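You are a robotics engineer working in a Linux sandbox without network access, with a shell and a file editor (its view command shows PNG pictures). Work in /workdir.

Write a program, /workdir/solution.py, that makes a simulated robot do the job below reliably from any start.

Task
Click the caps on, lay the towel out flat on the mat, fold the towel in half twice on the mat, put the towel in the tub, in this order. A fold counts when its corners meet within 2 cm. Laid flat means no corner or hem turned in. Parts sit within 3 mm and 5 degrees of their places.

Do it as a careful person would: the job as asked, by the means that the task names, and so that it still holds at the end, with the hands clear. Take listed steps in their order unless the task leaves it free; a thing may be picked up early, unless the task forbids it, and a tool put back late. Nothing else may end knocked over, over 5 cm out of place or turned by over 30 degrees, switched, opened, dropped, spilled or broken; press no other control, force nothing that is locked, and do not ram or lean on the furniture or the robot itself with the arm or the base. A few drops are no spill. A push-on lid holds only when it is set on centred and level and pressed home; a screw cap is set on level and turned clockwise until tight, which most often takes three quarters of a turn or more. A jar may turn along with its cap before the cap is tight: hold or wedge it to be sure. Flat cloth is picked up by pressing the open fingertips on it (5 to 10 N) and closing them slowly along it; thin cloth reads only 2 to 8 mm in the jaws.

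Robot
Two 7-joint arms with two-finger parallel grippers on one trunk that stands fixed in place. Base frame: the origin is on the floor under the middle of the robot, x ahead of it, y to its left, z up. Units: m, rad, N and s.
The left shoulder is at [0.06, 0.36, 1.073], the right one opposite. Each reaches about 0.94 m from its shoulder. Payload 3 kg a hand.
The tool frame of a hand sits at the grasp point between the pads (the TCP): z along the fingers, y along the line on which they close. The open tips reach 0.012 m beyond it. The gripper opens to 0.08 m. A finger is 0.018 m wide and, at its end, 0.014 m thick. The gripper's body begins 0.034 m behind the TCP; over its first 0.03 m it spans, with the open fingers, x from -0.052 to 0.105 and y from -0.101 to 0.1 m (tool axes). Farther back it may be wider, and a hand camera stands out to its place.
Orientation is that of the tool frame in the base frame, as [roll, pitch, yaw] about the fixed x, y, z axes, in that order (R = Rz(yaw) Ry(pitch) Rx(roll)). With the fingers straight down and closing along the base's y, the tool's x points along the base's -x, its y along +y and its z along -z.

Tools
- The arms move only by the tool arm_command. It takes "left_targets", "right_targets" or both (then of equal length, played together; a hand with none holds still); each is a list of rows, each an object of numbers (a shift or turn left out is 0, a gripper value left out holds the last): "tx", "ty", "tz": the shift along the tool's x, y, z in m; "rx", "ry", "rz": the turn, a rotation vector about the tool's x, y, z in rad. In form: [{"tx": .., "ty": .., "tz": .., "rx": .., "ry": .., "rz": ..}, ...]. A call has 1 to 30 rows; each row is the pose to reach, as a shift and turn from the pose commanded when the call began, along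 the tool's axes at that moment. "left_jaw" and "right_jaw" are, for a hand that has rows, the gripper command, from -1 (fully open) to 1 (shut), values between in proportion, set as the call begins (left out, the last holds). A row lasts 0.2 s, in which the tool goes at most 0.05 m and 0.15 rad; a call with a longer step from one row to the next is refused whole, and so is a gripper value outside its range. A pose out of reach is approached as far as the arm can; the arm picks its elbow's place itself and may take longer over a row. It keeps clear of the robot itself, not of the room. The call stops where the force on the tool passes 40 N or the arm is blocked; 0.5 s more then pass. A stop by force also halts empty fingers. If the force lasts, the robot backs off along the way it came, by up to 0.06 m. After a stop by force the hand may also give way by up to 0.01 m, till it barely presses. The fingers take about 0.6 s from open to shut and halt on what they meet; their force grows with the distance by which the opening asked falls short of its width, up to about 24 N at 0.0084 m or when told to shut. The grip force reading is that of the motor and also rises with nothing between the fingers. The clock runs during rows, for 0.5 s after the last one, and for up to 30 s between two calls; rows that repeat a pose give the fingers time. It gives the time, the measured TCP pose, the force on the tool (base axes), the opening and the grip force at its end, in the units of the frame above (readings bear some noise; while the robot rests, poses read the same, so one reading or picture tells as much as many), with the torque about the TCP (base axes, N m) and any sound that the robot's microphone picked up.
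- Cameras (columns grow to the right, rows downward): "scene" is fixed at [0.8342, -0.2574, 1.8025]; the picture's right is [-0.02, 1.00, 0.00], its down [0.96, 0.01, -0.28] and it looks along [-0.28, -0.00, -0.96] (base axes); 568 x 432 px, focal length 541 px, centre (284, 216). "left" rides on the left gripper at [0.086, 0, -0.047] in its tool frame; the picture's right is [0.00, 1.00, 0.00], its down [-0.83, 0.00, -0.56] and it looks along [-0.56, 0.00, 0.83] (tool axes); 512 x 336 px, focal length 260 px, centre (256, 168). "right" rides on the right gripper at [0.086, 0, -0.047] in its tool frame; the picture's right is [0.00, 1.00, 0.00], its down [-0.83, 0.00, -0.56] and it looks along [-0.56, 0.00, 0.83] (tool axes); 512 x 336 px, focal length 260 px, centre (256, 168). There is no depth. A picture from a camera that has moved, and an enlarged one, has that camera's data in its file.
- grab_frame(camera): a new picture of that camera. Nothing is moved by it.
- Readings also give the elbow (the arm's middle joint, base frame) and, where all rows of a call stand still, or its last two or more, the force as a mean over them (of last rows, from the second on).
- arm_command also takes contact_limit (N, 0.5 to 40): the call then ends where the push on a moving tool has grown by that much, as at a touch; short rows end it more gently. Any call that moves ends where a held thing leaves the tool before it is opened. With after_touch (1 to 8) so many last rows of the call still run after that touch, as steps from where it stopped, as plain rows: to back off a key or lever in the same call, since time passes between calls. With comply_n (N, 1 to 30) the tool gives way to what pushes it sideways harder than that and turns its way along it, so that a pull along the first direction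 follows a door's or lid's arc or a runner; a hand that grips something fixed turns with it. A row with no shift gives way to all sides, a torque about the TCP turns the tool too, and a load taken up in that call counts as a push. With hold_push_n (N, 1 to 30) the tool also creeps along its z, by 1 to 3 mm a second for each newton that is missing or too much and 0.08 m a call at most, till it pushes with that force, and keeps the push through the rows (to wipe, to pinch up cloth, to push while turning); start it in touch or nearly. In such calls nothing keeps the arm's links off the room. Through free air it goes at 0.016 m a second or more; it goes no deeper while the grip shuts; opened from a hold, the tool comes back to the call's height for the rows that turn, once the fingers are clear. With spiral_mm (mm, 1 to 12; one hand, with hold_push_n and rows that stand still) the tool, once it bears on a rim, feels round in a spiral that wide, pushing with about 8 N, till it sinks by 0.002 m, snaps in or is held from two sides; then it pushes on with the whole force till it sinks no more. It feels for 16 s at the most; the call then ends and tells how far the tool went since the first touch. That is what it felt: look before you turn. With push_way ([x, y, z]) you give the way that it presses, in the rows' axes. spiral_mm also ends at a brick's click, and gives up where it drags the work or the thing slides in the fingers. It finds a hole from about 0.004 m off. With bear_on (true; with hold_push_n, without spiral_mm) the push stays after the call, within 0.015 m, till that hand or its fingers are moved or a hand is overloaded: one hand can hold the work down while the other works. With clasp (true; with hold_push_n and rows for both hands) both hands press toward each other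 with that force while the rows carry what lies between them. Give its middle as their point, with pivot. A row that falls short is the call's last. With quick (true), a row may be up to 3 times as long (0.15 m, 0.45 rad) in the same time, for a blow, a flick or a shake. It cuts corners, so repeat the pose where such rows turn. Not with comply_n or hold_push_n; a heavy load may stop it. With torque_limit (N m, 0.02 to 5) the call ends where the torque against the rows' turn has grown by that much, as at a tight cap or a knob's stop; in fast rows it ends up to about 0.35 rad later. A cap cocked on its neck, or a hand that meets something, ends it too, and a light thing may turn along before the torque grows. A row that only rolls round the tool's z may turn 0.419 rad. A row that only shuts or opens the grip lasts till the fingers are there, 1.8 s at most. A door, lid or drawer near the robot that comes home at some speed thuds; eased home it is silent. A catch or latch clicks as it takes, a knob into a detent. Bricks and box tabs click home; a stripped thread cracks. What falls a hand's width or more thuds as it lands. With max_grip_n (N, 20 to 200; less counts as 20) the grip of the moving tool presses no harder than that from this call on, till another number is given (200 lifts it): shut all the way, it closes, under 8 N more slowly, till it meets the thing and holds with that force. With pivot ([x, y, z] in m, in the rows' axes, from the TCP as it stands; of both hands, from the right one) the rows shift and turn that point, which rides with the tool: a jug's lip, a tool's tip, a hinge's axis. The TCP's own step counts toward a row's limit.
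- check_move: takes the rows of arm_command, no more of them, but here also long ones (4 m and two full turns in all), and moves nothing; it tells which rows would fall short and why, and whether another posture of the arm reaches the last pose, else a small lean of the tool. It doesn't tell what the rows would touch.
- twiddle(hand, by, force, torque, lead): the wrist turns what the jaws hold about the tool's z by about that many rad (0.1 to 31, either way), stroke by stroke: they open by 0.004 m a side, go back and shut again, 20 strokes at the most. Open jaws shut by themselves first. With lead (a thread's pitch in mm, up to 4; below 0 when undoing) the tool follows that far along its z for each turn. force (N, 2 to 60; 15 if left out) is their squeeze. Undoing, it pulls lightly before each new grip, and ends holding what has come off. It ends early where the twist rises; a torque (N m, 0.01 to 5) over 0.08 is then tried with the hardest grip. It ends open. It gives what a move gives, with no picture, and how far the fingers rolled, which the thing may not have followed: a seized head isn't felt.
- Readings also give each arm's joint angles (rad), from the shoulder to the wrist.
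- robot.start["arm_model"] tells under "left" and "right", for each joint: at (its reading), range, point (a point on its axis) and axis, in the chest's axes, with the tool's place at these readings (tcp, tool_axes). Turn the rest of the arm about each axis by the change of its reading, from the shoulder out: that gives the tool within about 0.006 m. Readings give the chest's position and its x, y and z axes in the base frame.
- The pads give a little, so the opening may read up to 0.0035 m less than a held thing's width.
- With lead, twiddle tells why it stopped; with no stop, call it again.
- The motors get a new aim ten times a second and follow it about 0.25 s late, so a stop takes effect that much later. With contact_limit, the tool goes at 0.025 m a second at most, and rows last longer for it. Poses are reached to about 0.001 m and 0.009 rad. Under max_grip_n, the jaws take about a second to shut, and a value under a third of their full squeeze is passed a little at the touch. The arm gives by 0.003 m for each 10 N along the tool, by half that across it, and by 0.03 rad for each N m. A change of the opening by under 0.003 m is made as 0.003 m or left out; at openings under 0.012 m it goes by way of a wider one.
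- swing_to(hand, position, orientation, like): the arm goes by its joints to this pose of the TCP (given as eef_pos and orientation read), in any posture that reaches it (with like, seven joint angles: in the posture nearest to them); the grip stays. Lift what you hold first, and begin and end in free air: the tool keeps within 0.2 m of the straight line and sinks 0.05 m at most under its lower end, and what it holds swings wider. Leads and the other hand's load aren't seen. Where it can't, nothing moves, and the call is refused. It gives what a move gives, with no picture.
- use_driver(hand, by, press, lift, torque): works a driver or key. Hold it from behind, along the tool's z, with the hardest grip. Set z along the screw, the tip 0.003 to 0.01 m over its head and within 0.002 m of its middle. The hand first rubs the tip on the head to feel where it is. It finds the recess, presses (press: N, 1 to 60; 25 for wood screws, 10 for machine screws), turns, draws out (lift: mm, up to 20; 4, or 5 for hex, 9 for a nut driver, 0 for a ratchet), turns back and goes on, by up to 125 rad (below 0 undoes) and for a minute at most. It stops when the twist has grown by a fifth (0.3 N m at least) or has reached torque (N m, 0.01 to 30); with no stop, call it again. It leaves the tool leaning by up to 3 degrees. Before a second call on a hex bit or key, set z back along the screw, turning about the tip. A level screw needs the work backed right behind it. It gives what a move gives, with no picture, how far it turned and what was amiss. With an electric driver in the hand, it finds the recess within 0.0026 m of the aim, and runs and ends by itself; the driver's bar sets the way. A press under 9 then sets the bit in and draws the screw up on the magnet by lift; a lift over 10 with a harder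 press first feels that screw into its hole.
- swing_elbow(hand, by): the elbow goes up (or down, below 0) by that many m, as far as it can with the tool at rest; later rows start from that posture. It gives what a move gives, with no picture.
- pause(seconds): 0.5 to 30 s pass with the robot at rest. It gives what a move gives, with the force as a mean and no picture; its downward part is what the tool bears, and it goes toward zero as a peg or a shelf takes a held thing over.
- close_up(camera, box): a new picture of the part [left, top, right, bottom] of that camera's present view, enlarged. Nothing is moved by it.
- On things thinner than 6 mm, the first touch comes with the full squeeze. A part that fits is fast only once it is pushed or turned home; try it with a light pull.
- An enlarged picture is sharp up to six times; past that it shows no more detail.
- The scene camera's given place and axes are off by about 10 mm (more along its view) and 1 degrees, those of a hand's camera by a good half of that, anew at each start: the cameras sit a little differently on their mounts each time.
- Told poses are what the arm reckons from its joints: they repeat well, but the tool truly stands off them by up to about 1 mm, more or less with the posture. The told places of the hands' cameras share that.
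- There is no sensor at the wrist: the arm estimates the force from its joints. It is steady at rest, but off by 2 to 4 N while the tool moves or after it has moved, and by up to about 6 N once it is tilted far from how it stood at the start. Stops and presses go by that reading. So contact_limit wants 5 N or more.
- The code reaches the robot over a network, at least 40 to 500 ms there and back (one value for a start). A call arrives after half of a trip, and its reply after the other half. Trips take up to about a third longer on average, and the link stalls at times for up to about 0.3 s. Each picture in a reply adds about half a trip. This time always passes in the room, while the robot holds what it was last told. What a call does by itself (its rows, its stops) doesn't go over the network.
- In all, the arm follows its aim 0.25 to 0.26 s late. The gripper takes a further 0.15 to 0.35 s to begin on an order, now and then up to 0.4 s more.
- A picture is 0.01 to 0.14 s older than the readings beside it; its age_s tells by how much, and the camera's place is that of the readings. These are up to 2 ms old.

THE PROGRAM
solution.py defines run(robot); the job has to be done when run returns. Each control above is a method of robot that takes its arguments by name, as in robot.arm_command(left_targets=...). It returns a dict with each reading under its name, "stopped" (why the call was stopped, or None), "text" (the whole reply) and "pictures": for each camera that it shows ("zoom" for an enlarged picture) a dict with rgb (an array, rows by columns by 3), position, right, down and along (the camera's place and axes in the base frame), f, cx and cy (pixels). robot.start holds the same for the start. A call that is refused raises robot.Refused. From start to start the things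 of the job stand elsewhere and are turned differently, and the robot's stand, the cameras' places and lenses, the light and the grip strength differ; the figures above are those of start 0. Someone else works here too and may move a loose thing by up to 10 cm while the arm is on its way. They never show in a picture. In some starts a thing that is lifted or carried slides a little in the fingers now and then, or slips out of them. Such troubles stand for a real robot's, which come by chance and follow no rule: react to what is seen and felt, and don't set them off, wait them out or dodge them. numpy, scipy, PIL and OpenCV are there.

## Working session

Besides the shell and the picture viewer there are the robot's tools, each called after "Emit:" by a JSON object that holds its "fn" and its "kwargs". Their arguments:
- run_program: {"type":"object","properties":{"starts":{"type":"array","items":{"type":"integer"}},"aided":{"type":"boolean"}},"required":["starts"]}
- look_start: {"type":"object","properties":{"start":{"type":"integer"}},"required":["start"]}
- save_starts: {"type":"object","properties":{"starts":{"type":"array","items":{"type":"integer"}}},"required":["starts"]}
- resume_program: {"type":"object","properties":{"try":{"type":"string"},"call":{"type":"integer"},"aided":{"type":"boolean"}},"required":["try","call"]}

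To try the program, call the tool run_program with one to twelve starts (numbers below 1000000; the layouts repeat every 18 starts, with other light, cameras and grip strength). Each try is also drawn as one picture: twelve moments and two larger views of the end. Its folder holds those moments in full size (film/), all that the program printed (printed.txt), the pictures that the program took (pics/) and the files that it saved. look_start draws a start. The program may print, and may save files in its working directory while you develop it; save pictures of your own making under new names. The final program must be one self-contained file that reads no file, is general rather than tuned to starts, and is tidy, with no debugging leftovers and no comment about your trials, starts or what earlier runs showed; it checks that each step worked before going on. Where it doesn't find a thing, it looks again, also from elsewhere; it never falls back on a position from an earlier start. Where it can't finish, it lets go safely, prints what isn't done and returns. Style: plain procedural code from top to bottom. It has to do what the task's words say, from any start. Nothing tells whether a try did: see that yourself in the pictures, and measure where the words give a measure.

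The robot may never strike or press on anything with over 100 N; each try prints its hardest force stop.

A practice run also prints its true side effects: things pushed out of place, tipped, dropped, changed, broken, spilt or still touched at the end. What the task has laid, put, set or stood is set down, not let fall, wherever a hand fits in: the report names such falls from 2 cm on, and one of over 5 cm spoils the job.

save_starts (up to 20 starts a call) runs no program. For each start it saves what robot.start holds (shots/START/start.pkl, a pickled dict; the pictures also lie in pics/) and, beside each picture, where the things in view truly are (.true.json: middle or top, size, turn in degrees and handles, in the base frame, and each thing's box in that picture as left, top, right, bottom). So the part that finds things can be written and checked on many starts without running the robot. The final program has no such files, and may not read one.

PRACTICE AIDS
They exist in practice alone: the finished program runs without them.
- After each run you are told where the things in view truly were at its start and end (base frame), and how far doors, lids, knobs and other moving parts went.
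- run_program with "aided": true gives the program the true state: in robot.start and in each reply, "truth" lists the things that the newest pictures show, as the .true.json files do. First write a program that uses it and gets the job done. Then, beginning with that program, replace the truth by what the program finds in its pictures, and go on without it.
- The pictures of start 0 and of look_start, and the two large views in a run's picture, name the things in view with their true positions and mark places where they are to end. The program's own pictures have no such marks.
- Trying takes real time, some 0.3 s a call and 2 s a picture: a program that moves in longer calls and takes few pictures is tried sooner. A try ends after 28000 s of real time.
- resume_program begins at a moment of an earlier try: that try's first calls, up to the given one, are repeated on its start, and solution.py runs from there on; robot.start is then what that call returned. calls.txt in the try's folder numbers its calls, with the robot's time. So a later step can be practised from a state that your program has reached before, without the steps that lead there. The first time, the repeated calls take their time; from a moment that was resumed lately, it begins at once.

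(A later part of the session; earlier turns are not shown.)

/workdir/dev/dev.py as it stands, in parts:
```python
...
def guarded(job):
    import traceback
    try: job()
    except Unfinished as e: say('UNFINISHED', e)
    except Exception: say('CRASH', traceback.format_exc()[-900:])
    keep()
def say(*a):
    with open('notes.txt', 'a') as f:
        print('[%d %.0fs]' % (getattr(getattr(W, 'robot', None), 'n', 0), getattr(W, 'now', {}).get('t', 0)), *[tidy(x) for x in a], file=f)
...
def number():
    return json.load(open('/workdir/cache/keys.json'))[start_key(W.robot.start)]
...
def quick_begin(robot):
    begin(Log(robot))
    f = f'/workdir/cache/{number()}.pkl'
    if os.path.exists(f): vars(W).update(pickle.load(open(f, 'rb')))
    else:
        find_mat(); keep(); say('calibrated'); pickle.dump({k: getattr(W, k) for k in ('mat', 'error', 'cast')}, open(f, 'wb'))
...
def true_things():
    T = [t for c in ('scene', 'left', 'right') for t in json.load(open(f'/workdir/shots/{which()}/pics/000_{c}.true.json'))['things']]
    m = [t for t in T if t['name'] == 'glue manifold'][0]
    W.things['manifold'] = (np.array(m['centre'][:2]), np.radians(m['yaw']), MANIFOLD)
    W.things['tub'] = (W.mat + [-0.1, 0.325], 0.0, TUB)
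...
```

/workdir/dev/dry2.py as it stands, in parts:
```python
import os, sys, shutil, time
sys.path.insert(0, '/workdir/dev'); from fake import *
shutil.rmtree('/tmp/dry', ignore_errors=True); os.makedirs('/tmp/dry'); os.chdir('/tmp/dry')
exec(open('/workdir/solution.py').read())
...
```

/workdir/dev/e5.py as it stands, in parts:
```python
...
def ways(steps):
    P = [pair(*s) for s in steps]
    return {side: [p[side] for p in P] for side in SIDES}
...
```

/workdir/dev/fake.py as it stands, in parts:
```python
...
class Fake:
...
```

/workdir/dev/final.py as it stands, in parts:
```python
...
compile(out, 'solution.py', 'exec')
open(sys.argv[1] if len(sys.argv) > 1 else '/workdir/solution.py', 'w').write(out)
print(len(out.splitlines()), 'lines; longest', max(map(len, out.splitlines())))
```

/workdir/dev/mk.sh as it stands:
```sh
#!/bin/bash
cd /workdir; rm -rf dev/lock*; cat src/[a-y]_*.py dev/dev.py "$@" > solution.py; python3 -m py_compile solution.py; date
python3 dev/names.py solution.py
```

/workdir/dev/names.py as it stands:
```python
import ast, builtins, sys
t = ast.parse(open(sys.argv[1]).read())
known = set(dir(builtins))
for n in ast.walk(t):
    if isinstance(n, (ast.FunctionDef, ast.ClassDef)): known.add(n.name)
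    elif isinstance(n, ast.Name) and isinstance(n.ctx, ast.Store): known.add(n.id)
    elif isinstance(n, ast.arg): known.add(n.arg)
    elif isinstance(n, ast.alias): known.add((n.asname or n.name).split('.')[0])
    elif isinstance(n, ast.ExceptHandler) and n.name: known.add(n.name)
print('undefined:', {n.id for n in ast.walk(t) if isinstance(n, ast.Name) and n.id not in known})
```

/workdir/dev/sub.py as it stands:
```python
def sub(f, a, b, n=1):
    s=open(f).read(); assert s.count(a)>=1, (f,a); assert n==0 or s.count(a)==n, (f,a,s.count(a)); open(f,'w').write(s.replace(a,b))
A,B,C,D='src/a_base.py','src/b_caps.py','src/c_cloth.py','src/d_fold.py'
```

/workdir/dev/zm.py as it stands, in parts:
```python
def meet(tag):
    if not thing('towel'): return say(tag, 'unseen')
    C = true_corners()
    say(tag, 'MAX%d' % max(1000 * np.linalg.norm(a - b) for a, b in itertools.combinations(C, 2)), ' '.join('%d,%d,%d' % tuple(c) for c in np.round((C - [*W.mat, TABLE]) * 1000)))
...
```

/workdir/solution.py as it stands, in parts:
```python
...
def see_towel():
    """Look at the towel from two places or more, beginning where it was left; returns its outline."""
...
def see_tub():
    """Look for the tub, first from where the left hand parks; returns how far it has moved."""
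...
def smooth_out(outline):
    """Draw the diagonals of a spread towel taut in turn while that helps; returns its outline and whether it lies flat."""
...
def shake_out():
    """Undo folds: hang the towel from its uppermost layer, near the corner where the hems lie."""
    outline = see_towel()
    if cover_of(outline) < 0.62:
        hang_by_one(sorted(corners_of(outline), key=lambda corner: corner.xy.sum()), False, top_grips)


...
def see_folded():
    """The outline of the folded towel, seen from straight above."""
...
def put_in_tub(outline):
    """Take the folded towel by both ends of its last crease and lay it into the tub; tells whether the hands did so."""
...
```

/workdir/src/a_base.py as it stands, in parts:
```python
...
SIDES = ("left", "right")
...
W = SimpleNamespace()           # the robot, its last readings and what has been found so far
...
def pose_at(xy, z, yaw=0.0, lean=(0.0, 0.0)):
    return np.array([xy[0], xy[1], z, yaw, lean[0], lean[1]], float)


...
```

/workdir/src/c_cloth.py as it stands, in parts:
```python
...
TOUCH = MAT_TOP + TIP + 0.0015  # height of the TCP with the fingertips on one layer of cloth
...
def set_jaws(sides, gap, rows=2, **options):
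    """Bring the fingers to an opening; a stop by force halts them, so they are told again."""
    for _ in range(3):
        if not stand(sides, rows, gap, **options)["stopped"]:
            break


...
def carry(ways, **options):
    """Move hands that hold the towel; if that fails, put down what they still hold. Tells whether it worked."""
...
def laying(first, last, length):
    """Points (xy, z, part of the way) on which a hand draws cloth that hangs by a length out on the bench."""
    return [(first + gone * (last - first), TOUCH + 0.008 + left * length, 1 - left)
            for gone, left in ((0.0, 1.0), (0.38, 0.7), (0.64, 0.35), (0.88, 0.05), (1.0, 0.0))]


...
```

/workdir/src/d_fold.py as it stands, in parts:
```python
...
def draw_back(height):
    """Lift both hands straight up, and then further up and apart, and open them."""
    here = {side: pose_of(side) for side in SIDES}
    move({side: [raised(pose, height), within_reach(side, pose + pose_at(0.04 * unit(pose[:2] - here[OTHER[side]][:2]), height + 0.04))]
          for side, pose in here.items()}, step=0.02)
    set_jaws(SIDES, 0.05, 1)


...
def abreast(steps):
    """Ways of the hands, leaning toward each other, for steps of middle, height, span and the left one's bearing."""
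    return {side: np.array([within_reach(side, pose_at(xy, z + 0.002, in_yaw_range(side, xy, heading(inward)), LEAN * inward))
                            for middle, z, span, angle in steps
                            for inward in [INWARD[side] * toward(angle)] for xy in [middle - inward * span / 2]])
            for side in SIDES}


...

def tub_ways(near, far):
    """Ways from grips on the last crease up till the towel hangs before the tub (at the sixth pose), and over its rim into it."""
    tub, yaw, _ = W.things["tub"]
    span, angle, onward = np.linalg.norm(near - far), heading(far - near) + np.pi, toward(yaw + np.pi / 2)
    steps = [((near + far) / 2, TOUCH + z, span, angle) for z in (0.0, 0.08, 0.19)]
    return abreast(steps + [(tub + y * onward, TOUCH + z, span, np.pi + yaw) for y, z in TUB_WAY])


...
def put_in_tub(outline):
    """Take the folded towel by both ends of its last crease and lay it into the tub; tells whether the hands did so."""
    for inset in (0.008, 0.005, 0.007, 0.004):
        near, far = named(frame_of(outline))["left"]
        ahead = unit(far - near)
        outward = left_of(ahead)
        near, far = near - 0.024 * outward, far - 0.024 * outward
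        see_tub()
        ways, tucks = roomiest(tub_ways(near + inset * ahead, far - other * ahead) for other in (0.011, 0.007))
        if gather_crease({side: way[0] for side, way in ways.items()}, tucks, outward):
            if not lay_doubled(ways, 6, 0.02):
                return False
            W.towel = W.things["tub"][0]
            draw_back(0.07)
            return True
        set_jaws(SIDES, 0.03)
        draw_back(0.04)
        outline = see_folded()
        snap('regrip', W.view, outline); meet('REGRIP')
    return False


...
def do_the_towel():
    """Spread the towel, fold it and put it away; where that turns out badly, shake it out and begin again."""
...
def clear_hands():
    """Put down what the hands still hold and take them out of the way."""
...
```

```bash
cd /workdir && for r in 074 075 076 077 078 079 080; do f=$(ls -d runs/${r}_* | head -1)/solution.py; echo "== $f"; awk '/^def gather_crease/,/^def put_in_tub/' $f | head -24; grep -n "W.gaps *=" $f | cut -c1-250; done 2>&1 | cut -c1-200 | head -150; grep -h "scooped MAX\|FOLD2 MAX" runs/08[5-9]_*/notes.txt runs/090_*/notes.txt | cut -c1-110 | head -70
```

```text
== runs/074_start0/solution.py
== runs/075_start0/solution.py
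== runs/076_start0/solution.py
def gather_crease(poses, tucks, outward):
    """Set one finger of each hand on the folded towel and draw its crease up against it with the other."""
    def at(gap):
        return {side: pose + pose_at(gap / 2 * outward, W.rise, 0.0, -W.tilt * outward) for side, pose in poses.items()}

    go_above({side: SimpleNamespace(pose=pose, gap=W.gaps[0]) for side, pose in at(W.gaps[0]).items()}, tucks)
    bear_down(at(W.gaps[0]), 0.0); show('down', 'left'); show('down', 'right'); meet('down')
    if W.peeks: peek('down', 'left', poses['left'][:2], 0.04)
    for gap in W.gaps[1:]:
        move(at(gap), gaps=dict.fromkeys(SIDES, gap), rest=1)
    set_jaws(SIDES, 0.0, max_grip_n=20); show('scooped', 'left'); show('scooped', 'right'); meet('scooped')
    if W.peeks: peek('scooped', 'left', poses['left'][:2], 0.04)
    return all(map(holds_cloth, SIDES))


def put_in_tub(outline):
1798:    W.pull = 0.035; W.depth = 0.002; W.tubway = RIM; W.rise = 0.001; W.tilt = 0.1; W.gaps = (0.034, 0.024, 0.014); W.deep = 0.024; W.peeks = True
== runs/077_start0/solution.py
def gather_crease(poses, tucks, outward):
    """Set one finger of each hand on the folded towel and draw its crease up against it with the other."""
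    def at(gap):
        return {side: pose + pose_at(gap / 2 * outward, W.rise, 0.0, -W.tilt * outward) for side, pose in poses.items()}

    go_above({side: SimpleNamespace(pose=pose, gap=W.gaps[0]) for side, pose in at(W.gaps[0]).items()}, tucks)
    bear_down(at(W.gaps[0]), 0.0); show('down', 'left'); show('down', 'right'); meet('down')
    if W.peeks: peek('down', 'left', poses['left'][:2], 0.04)
    for gap in W.gaps[1:]:
        move(at(gap), gaps=dict.fromkeys(SIDES, gap), rest=1)
    set_jaws(SIDES, 0.0, max_grip_n=20); show('scooped', 'left'); show('scooped', 'right'); meet('scooped')
    if W.peeks: peek('scooped', 'left', poses['left'][:2], 0.04)
    return all(map(holds_cloth, SIDES))


def put_in_tub(outline):
1799:    W.rise = 0.001; W.tilt = 0.1; W.gaps = (0.034, 0.024, 0.014); W.deep = 0.024; W.peeks = False
== runs/078_start0/solution.py
def gather_crease(poses, tucks, outward):
    """Set one finger of each hand on the folded towel and draw its crease up against it with the other."""
    def at(gap):
        return {side: pose + pose_at(W.k * gap / 2 * outward, W.rise, 0.0, -W.tilt * outward) for side, pose in poses.items()}

    go_above({side: SimpleNamespace(pose=pose, gap=W.gaps[0]) for side, pose in at(W.gaps[0]).items()}, tucks)
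    bear_down(at(W.gaps[0]), 0.0); show('down', 'left'); show('down', 'right'); meet('down')
    if W.peeks: peek('down', 'left', poses['left'][:2], 0.04)
    for gap in W.gaps[1:]:
        move(at(gap), gaps=dict.fromkeys(SIDES, gap), rest=1)
    set_jaws(SIDES, 0.0, max_grip_n=20); show('scooped', 'left'); show('scooped', 'right'); meet('scooped')
    if W.peeks: peek('scooped', 'left', poses['left'][:2], 0.04)
    return all(map(holds_cloth, SIDES))


def put_in_tub(outline):
== runs/079_start0/solution.py
def gather_crease(poses, tucks, outward):
    """Set one finger of each hand on the folded towel and draw its crease up against it with the other."""
    def at(gap):
        return {side: pose + pose_at(W.k * gap / 2 * outward, W.rise, 0.0, -W.tilt * outward) for side, pose in poses.items()}

    go_above({side: SimpleNamespace(pose=pose, gap=W.gaps[0]) for side, pose in at(W.gaps[0]).items()}, tucks)
    bear_down(at(W.gaps[0]), 0.0); show('down', 'left'); show('down', 'right'); meet('down')
    if W.peeks: peek('down', 'left', poses['left'][:2], 0.04)
    for gap in W.gaps[1:]:
        move(at(gap), gaps=dict.fromkeys(SIDES, gap), rest=1)
    set_jaws(SIDES, 0.0, max_grip_n=20); show('scooped', 'left'); show('scooped', 'right'); meet('scooped')
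    if W.peeks: peek('scooped', 'left', poses['left'][:2], 0.04)
    return all(map(holds_cloth, SIDES))


def put_in_tub(outline):
== runs/080_start1/solution.py
def gather_crease(poses, tucks, outward):
    """Set one finger of each hand on the folded towel and draw its crease up against it with the other."""
    steps = [(gap, {side: pose + pose_at(0.375 * gap * outward, 0.001, 0.0, -0.1 * outward) for side, pose in poses.items()})
             for gap in (0.038, 0.026, 0.014)]
    widest, first = steps[0]
    go_above({side: SimpleNamespace(pose=pose, gap=widest) for side, pose in first.items()}, tucks)
    bear_down(first, 0.0)
    for gap, step in steps[1:]:
        move(step, gaps=dict.fromkeys(SIDES, gap), rest=1)
    set_jaws(SIDES, 0.0, max_grip_n=20)
    show('scooped', 'left'); show('scooped', 'right'); meet('scooped')
    return all(map(holds_cloth, SIDES))


def put_in_tub(outline):
[218 397s] FOLD2 MAX38 -130,-33,10 -137,-35,4 -160,-30,6 -165,-18,6
[179 300s] FOLD2 MAX14 -145,-32,8 -149,-35,6 -152,-31,6 -151,-21,4
[190 324s] scooped MAX14 -153,-26,8 -150,-35,5 -152,-30,5 -151,-21,3
[217 376s] scooped MAX13 -155,-25,9 -151,-34,6 -153,-30,5 -151,-21,3
[215 351s] FOLD2 MAX15 -147,-33,11 -146,-34,7 -149,-27,7 -149,-21,2
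[226 376s] scooped MAX12 -153,-29,9 -149,-32,8 -150,-27,6 -149,-21,2
[254 424s] scooped MAX10 -155,-25,10 -152,-30,7 -150,-27,5 -149,-21,2
[281 475s] scooped MAX10 -156,-21,10 -152,-29,7 -150,-27,5 -149,-21,2
[193 389s] FOLD2 MAX14 -151,-33,10 -154,-34,5 -151,-30,4 -153,-21,3
[204 416s] scooped MAX12 -159,-27,9 -159,-31,5 -155,-28,3 -153,-21,2
[234 482s] scooped MAX12 -162,-23,9 -158,-32,5 -154,-29,3 -153,-21,2
[218 408s] FOLD2 MAX12 -145,-39,11 -145,-38,8 -146,-30,7 -143,-29,4
[229 432s] scooped MAX10 -150,-32,10 -146,-37,8 -147,-30,6 -143,-29,3
[256 485s] scooped MAX10 -150,-34,10 -145,-39,8 -146,-31,6 -143,-30,4
[283 536s] scooped MAX10 -151,-32,10 -146,-39,8 -146,-31,6 -143,-30,4
[181 351s] FOLD2 MAX13 -148,-34,9 -147,-34,2 -145,-29,2 -149,-22,2
[193 378s] scooped MAX11 -153,-29,10 -151,-31,2 -147,-27,2 -149,-22,2
[220 433s] scooped MAX10 -154,-28,9 -152,-30,3 -147,-27,2 -149,-22,2
[247 489s] scooped MAX10 -154,-26,10 -152,-29,3 -147,-27,2 -149,-22,2
[192 366s] FOLD2 MAX29 -106,-13,19 -102,-33,2 -99,-28,2 -106,-4,3
[260 535s] FOLD2 MAX12 -98,-31,10 -104,-33,5 -100,-30,4 -102,-21,3
[299 539s] FOLD2 MAX15 -149,-30,10 -155,-36,5 -144,-33,3 -147,-23,2
[310 565s] scooped MAX14 -152,-27,9 -153,-36,4 -144,-32,3 -147,-23,2
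[336 616s] scooped MAX15 -154,-23,10 -152,-36,5 -145,-33,3 -147,-23,2
[286 501s] FOLD2 MAX16 -143,-33,13 -149,-36,6 -148,-27,5 -150,-22,3
[298 526s] scooped MAX13 -146,-27,13 -148,-35,7 -148,-27,5 -150,-22,4
[325 578s] scooped MAX16 -152,-21,13 -149,-36,6 -147,-29,4 -150,-22,3
[398 648s] FOLD2 MAX15 -148,-32,15 -154,-35,5 -152,-26,4 -147,-23,2
[409 671s] scooped MAX14 -147,-27,15 -147,-37,5 -148,-32,3 -147,-24,2
[381 610s] FOLD2 MAX16 -104,-32,8 -106,-33,2 -98,-33,2 -99,-18,2
[392 631s] scooped MAX17 -103,-33,8 -105,-34,2 -98,-33,2 -99,-18,2
[418 680s] scooped MAX17 -109,-25,7 -105,-34,2 -98,-33,2 -99,-18,2
[447 729s] scooped MAX16 -109,-25,7 -103,-34,3 -98,-33,2 -99,-18,2
[473 777s] scooped MAX17 -109,-21,7 -101,-34,3 -98,-33,2 -99,-18,2
[278 510s] FOLD2 MAX11 -143,-33,8 -151,-34,6 -146,-31,3 -146,-25,2
[289 535s] scooped MAX12 -151,-27,9 -150,-36,5 -145,-33,3 -146,-25,2
[315 590s] scooped MAX11 -151,-26,8 -150,-36,4 -145,-34,3 -146,-25,2
[341 643s] scooped MAX13 -152,-25,7 -149,-38,4 -144,-35,2 -146,-25,2
[264 437s] FOLD2 MAX14 -148,-30,6 -150,-35,3 -144,-32,2 -145,-21,2
[275 459s] scooped MAX12 -148,-25,6 -144,-34,5 -144,-32,3 -145,-22,2
[277 452s] FOLD2 MAX14 -145,-33,8 -151,-34,4 -148,-29,3 -142,-23,2
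[288 474s] scooped MAX14 -147,-35,8 -152,-34,4 -148,-30,3 -142,-23,2
[409 816s] FOLD2 MAX20 -155,-31,19 -150,-21,2 -156,-29,3 -157,-33,4
[420 843s] scooped MAX18 -157,-23,19 -150,-21,2 -156,-28,3 -156,-32,4
[267 501s] FOLD2 MAX12 -146,-30,12 -154,-34,4 -148,-29,4 -147,-26,2
[278 528s] scooped MAX11 -150,-25,11 -151,-35,5 -148,-29,4 -147,-26,2
[189 328s] FOLD2 MAX15 -142,-34,6 -149,-34,2 -147,-30,2 -142,-20,2
[200 351s] scooped MAX16 -141,-35,7 -148,-35,2 -147,-30,2 -142,-20,2
[181 315s] FOLD2 MAX19 -140,-31,18 -149,-35,5 -149,-30,4 -147,-23,2
[192 339s] scooped MAX15 -148,-23,16 -150,-34,5 -149,-30,4 -147,-23,2
[182 356s] FOLD2 MAX14 -149,-33,8 -148,-35,4 -148,-29,3 -150,-21,2
[193 379s] scooped MAX13 -155,-22,8 -149,-33,4 -149,-28,3 -150,-21,2
[185 308s] FOLD2 MAX16 -144,-32,6 -153,-34,4 -153,-31,3 -142,-22,2
[196 330s] scooped MAX14 -151,-27,6 -152,-33,4 -151,-32,3 -142,-22,2
[180 365s] FOLD2 MAX16 -144,-33,8 -149,-35,4 -150,-30,3 -142,-20,2
[191 393s] scooped MAX17 -145,-33,7 -146,-38,4 -149,-33,2 -142,-21,2
[182 354s] FOLD2 MAX19 -136,-32,10 -143,-35,4 -154,-31,3 -150,-21,2
[231 387s] FOLD2 MAX15 -144,-33,11 -155,-33,3 -149,-29,4 -147,-21,2
[242 410s] scooped MAX14 -146,-25,15 -147,-34,4 -148,-30,3 -147,-21,2
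[187 313s] FOLD2 MAX17 -144,-35,8 -149,-35,4 -150,-28,4 -149,-19,2
[198 335s] scooped MAX19 -143,-37,8 -147,-38,4 -149,-30,3 -149,-19,2
[226 418s] FOLD2 MAX15 -103,-31,9 -102,-33,2 -91,-30,3 -97,-18,2
[237 440s] scooped MAX17 -97,-33,9 -96,-35,2 -91,-30,2 -97,-18,2
```

```bash
cd /workdir && for r in 077 078 079; do f=$(ls -d runs/${r}_* | head -1)/solution.py; echo "== $f"; tail -32 $f | grep -n "W\.k\|gaps\|variant\|VAR\|0\.0[0-9]*, 0\.0" | cut -c1-260; done; for d in runs/077_* runs/078_* runs/079_*; do echo "-- $d"; grep -h "scoop\|FOLD2 MAX\|variant\|TUB MAX\|REGRIP\|^.* k " $d/notes.txt | cut -d']' -f2 | cut -c1-80 | tr '\n' '|' | cut -c1-700; echo; done
```

```text
== runs/077_start0/solution.py
1:    W.tubway = ((0.115, 0.145), (0.06, 0.115), (0.0, 0.075), (-0.045, 0.045), (-0.078, 0.018))
2:    W.dgrip = (0.03, 0.04); W.bite = 0.024; W.shrink = 0.005
9:PATHS = [((-0.05, 0.12), (0.04, 0.02), (0.058, 0.012)), ((-0.03, 0.105), (0.01, 0.06), (0.04, 0.02), (0.058, 0.012)),
10:         ((-0.065, 0.12), (0.02, 0.014), (0.058, 0.012)), ((-0.03, 0.13), (0.03, 0.075), (0.058, 0.04), (0.058, 0.012))]
12:    W.rise = 0.001; W.tilt = 0.1; W.gaps = (0.034, 0.024, 0.014); W.deep = 0.024; W.peeks = False
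== runs/078_start0/solution.py
2:    W.tubway = ((0.115, 0.145), (0.06, 0.115), (0.0, 0.075), (-0.045, 0.045), (-0.078, 0.018))
3:    W.dgrip = (0.03, 0.04); W.bite = 0.024; W.shrink = 0.005
10:PATHS = [((-0.05, 0.12), (0.04, 0.02), (0.058, 0.012)), ((-0.03, 0.105), (0.01, 0.06), (0.04, 0.02), (0.058, 0.012)),
11:         ((-0.065, 0.12), (0.02, 0.014), (0.058, 0.012)), ((-0.075, 0.125), (0.0, 0.02), (0.02, 0.008), (0.06, 0.008))]
13:    W.rise = 0.001; W.tilt = 0.1; W.peeks = False; W.k, W.gaps, W.deep = [(0.55, (0.042, 0.028, 0.014), 0.024), (0.3, (0.042, 0.028, 0.014), 0.02)][variant()]
== runs/079_start0/solution.py
2:    W.tubway = ((0.115, 0.145), (0.06, 0.115), (0.0, 0.075), (-0.045, 0.045), (-0.078, 0.018))
3:    W.dgrip = (0.03, 0.04); W.bite = 0.024; W.shrink = 0.005
10:PATHS = [((-0.05, 0.12), (0.04, 0.02), (0.058, 0.012)), ((-0.03, 0.105), (0.01, 0.06), (0.04, 0.02), (0.058, 0.012)),
11:         ((-0.065, 0.12), (0.02, 0.014), (0.058, 0.012)), ((-0.075, 0.125), (0.0, 0.02), (0.02, 0.008), (0.06, 0.008))]
13:    W.rise = 0.001; W.tilt = 0.1; W.peeks = False; W.k, W.gaps, W.deep = [(0.55, (0.042, 0.028, 0.014), 0.024), (0.3, (0.042, 0.028, 0.014), 0.02)][variant()]
-- runs/077_start0
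 scooped l z7.0 F5.1 gap6.5 | scooped r z7.4 F7.5 gap7.1 | scooped MAX12 -152,-27,6 -155,-31,2 -147,-29,2 -148,-21,2| TUB MAX25 -155,246,10 -157,247,5 -167,256,5 -166,269,5|

-- runs/078_start0
 scooped l z6.8 F7.6 gap6.8 | scooped r z5.8 F6.4 gap10.5 | scooped MAX13 -158,-21,6 -157,-31,3 -148,-27,3 -149,-20,2|

-- runs/079_start0
 scooped l z5.8 F6.3 gap9.2 | scooped r z5.5 F6.8 gap9.5 | scooped MAX13 -156,-22,7 -154,-32,2 -146,-29,2 -148,-21,2|
```

```bash
cd /workdir && cat > /tmp/e2.py <<'EOF'
exec(open('dev/sub.py').read())
sub(D, '''pose + pose_at(0.375 * gap * outward, 0.001, 0.0, -0.1 * outward) for side, pose in poses.items()})
             for gap in (0.038, 0.026, 0.014)]''', '''pose + pose_at(SCOOP[1] * (gap - 0.014) * outward, 0.001, 0.0, -0.1 * outward) for side, pose in poses.items()})
             for gap in SCOOP[2]]''')
sub(D, "near, far = near - 0.024 * outward, far - 0.024 * outward", "near, far = near - SCOOP[0] * outward, far - SCOOP[0] * outward")
sub(D, '''def tub_ways(near, far):''', '''SCOOP = (0.019, 0.375, (0.038, 0.026, 0.014))


def tub_ways(near, far):''')
EOF
python3 /tmp/e2.py
cat > dev/w7.py <<'EOF'
SCOOPS = [(0.021, 0.78, (0.032, 0.023, 0.014)), (0.022, 0.6, (0.036, 0.025, 0.014))]
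STARTS = [18, 23, 29, 20, 28, 30, 31, 34, 21, 25, 33, 32]
_lay, _ways, _lies = lay_doubled, tub_ways, lies_in_tub
def tub_ways(near, far):
    W.ends = near, far
    return _ways(near, far)
def lay_doubled(ways, hung=4, gap=0.03):
    if hung == 4 or not W.force: return _lay(ways, hung, gap)
    W.force = False
    if not carry({s: w[1:6] for s, w in ways.items()}, step=0.025, rest=2): return False
    meet('hung')
    if not carry({s: w[6:] for s, w in ways.items()}, step=0.02): return False
    meet('TRIAL')
    near, far = W.ends; span = np.linalg.norm(near - far); last = (near + far) / 2; first = last - [0, 0.2]
    back = abreast([(first, TOUCH + 0.19, span, np.pi)] + [(xy, z, span, np.pi) for xy, z, _ in laying(first, last, 0.133)])
    if not carry({s: np.vstack([w[-1] + [0, -0.04, 0.1, 0, 0, 0], w[-1] + [0, -0.07, 0.2, 0, 0, 0], w[3], back[s]]) for s, w in ways.items()}, step=0.025): return False
    set_jaws(SIDES, 0.03, max_grip_n=200); draw_back(0.04); meet('back'); say('FORCED')
    return False
def lies_in_tub():
    ok = _lies()
    if W.again: W.again = False; say('FORCED'); return False
    return ok
def job():
    do_the_towel(); say('DONE'); clear_hands(); meet('END')
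def run(robot):
    global SCOOP
    quick_begin(robot); true_things(); W.deadline = 1e9; W.cap = 1000
    k = STARTS.index(number()); SCOOP = SCOOPS[k % 2]; W.force = k < 8; W.again = k == 11; say('scoop', k % 2)
    guarded(job)
EOF
bash dev/mk.sh dev/zm.py dev/w7.py; cat dev/fake.py | head -70; ls cache | tr '\n' ' '
```

```text
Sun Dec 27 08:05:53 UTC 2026
undefined: set()
# kinematic stand-in for the robot, to catch coding errors
import sys, os, pickle, numpy as np, cv2
from scipy.spatial.transform import Rotation as Rot
class Fake:
    class Refused(Exception): pass
    def __init__(self, G, s):
        self.G = G; self.start = pickle.load(open(f'/workdir/shots/{s}/start.pkl', 'rb')); self.now = {k: v for k, v in self.start.items() if k not in ('pictures', 'arm_model', 'truth')}
        self.poly = None; self.hook = lambda *a: None
    def pose(self, side): return np.array(self.now[side + '_eef_pos']), Rot.from_euler('xyz', self.now[side + '_orientation']).as_matrix()
    def put(self, side, p, R, like=None):
        old = self.G['pose_of'](side)
        self.now[side + '_eef_pos'], self.now[side + '_orientation'] = list(p), list(Rot.from_matrix(R).as_euler('xyz'))
        if like is None:
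            self.G['W'].now.update(self.now); like = self.G['followed'](side, np.array(self.now[side + '_joint angles']), old, self.G['pose_of'](side))[0][-1]
        self.now[side + '_joint angles'] = list(like)
    def reply(self, dt, **kw):
        self.now['t'] += dt; return {**self.now, 'stopped': None, 'heard': '', 'pictures': {}, **kw}
    def arm_command(self, **kw):
        n = 0
        for side in ('left', 'right'):
            rows = kw.get(side + '_targets')
            if not rows: continue
            n = len(rows); assert n <= 30
            V = np.array([[r.get(k, 0) for k in ('tx', 'ty', 'tz', 'rx', 'ry', 'rz')] for r in [{}] + rows])
            assert np.linalg.norm(np.diff(V[:, :3], axis=0), axis=1).max() < 0.0501, V
            assert (Rot.from_rotvec(V[:-1, 3:]).inv() * Rot.from_rotvec(V[1:, 3:])).magnitude().max() < 0.15
            p, R = self.pose(side); q = p + R @ V[-1, :3]; q[2] = max(q[2], 0.754)
            self.put(side, q, R @ Rot.from_rotvec(V[-1, 3:]).as_matrix())
            if side + '_jaw' in kw:
                g = (1 - kw[side + '_jaw']) * 0.04; self.now[side + '_finger_gap'] = g if g > 0 else 0.0035 * (q[2] < 0.765)
        self.hook(self, kw)
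        return self.reply(0.5 + 0.2 * n)
    def swing_to(self, hand, position, orientation, like):
        self.put(hand, position, Rot.from_euler('xyz', orientation).as_matrix(), like); return self.reply(3)
    def picture(self, camera, box=None):
        G = self.G; W = G['W']; v = G['expected_view'](camera, *self.pose(camera)); f, c, size = v.f, v.centre + 0.5, (512, 336)
        if box: k = 512 / (box[2] - box[0]); f, c, size = f * k, (c - box[:2]) * k, (512, int(k * (box[3] - box[1])))
        v.f, v.centre = f, c - 0.5
        px = np.stack(np.meshgrid(np.arange(size[0]), np.arange(size[1])), -1)
        P = G['on_plane'](v, px, 0.742) - W.mat; im = np.full((*px.shape[:2], 3), 150, np.uint8)
        im[abs(P).max(-1) < 0.18] = (70, 130, 90)
        T = G['on_plane'](v, px, 0.79) - W.mat
        im[(abs(P - [-0.1, 0.325]).max(-1) < 0.1) | (abs(T - [-0.1, 0.325]).max(-1) < 0.1)] = (60, 100, 190)
        if self.poly is not None:
            ins = np.ones(px.shape[:2], bool); Q = np.array(self.poly)
            for a, b in zip(Q, np.roll(Q, -1, 0)): ins &= (P - a) @ G['left_of'](b - a) > 0
            im[ins] = (200, 80, 70)
        e = W.error[camera]; axes = v.axes @ cv2.Rodrigues(np.array(e[:3], float))[0].T
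        return dict(rgb=im, position=v.eye - axes @ e[3:], right=axes[:, 0], down=axes[:, 1], along=axes[:, 2], f=f, cx=c[0], cy=c[1])
    def grab_frame(self, camera): return self.reply(0.4, pictures={camera: self.picture(camera)})
    def close_up(self, camera, box): return self.reply(0.4, pictures={'zoom': self.picture(camera, np.array(box).tolist())})
def box(x0, x1, y0, y1): return np.array([[x0, y0], [x1, y0], [x1, y1], [x0, y1]])
0.pkl 1.pkl 10.pkl 11.pkl 12.pkl 13.pkl 14.pkl 15.pkl 17.pkl 2.pkl 21.pkl 25.pkl 27.pkl 3.pkl 33.pkl 39.pkl 4.pkl 43.pkl 45.pkl 5.pkl 51.pkl 6.pkl 7.pkl 8.pkl 9.pkl keys.json 
```

```bash
cd /workdir && sed -i 's/^STARTS = .*/STARTS = [0, 5, 11, 2, 10, 12, 13, 17, 39, 43, 51, 14]/' dev/w7.py && bash dev/mk.sh dev/zm.py dev/w7.py && cat > dev/dry3.py <<'EOF'
import os, sys, shutil, time
sys.path.insert(0, '/workdir/dev'); from fake import *
shutil.rmtree('/tmp/dry', ignore_errors=True); os.makedirs('/tmp/dry'); os.chdir('/tmp/dry')
exec(open('/workdir/solution.py').read())
s = int(sys.argv[1]); R = Fake(globals(), s); quick_begin(R); true_things(); W.towel = W.head = W.mat.copy(); W.deadline = 1e9; W.force = True; W.again = False; SCOOP = SCOOPS[0]
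see_tub()
R.poly = np.array([[-0.16, -0.147], [0.09, -0.147], [0.133, -0.104], [0.133, 0.147], [-0.16, 0.147]]); print(smooth_out(see_towel())[1])
R.poly = box(-0.15, 0.0, -0.035, 0.115); W.towel = W.mat + [-0.07, 0.04]; print(put_in_tub(see_folded()))
shake_out()
print(open('notes.txt').read()[-1800:])
EOF
timeout 300 python3 dev/dry3.py 5 | cut -c1-170
```

```text
undefined: set()
False
False
[2 3s] tub [-0.1    0.326] -0.0008614 ()
[8 12s] SEEN 0.996 [292. 292. 290. 290.] [ 0.  0.  0. 29.] bow 20.0 off 159
[8 12s] unroll 0.02886
[8 12s] true before None
[13 22s] stroke r y2.4 l0.0 g0 s69 F[0. 0. 0.]
[21 32s] true unrolled None
[26 40s] stroke r y-0.3 l0.0 g0 s33 F[0. 0. 0.]
[37 54s] true mended None
[37 54s] SEEN 0.996 [292. 291. 290. 291.] [ 0.  0.  0. 30.] bow 20.9 off 159
[37 54s] unroll 0.02973
[37 54s] true before None
[42 64s] stroke r y2.4 l0.0 g0 s71 F[0. 0. 0.]
[53 79s] true unrolled None
[58 87s] stroke r y1.8 l0.6 g0 s35 F[0. 0. 0.]
[69 101s] true mended None
[69 101s] SEEN 0.996 [292. 291. 290. 291.] [ 0.  0.  0. 30.] bow 20.9 off 159
[69 101s] unroll 0.02973
[69 101s] true before None
[74 111s] stroke r y2.4 l0.0 g0 s71 F[0. 0. 0.]
[85 125s] true unrolled None
[90 134s] stroke r y1.8 l0.6 g0 s35 F[0. 0. 0.]
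[101 148s] true mended None
[101 148s] SEEN 0.996 [292. 291. 290. 291.] [ 0.  0.  0. 30.] bow 20.9 off 159
[111 161s] tub [-0.1    0.326] -0.0008614 ()
[111 161s] NO ROOM -0.01651
[121 176s] scooped l z5.5 F0.0 gap3.5 
[121 176s] scooped r z5.5 F0.0 gap3.5 
[121 176s] scooped unseen
[122 180s] hung unseen
[123 183s] TRIAL unseen
[128 194s] back unseen
[128 194s] FORCED
[145 219s] pinch R [-1. -1.] 0 lean0.0 l z2.0 F0.0 gap3.5 

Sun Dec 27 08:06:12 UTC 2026
```

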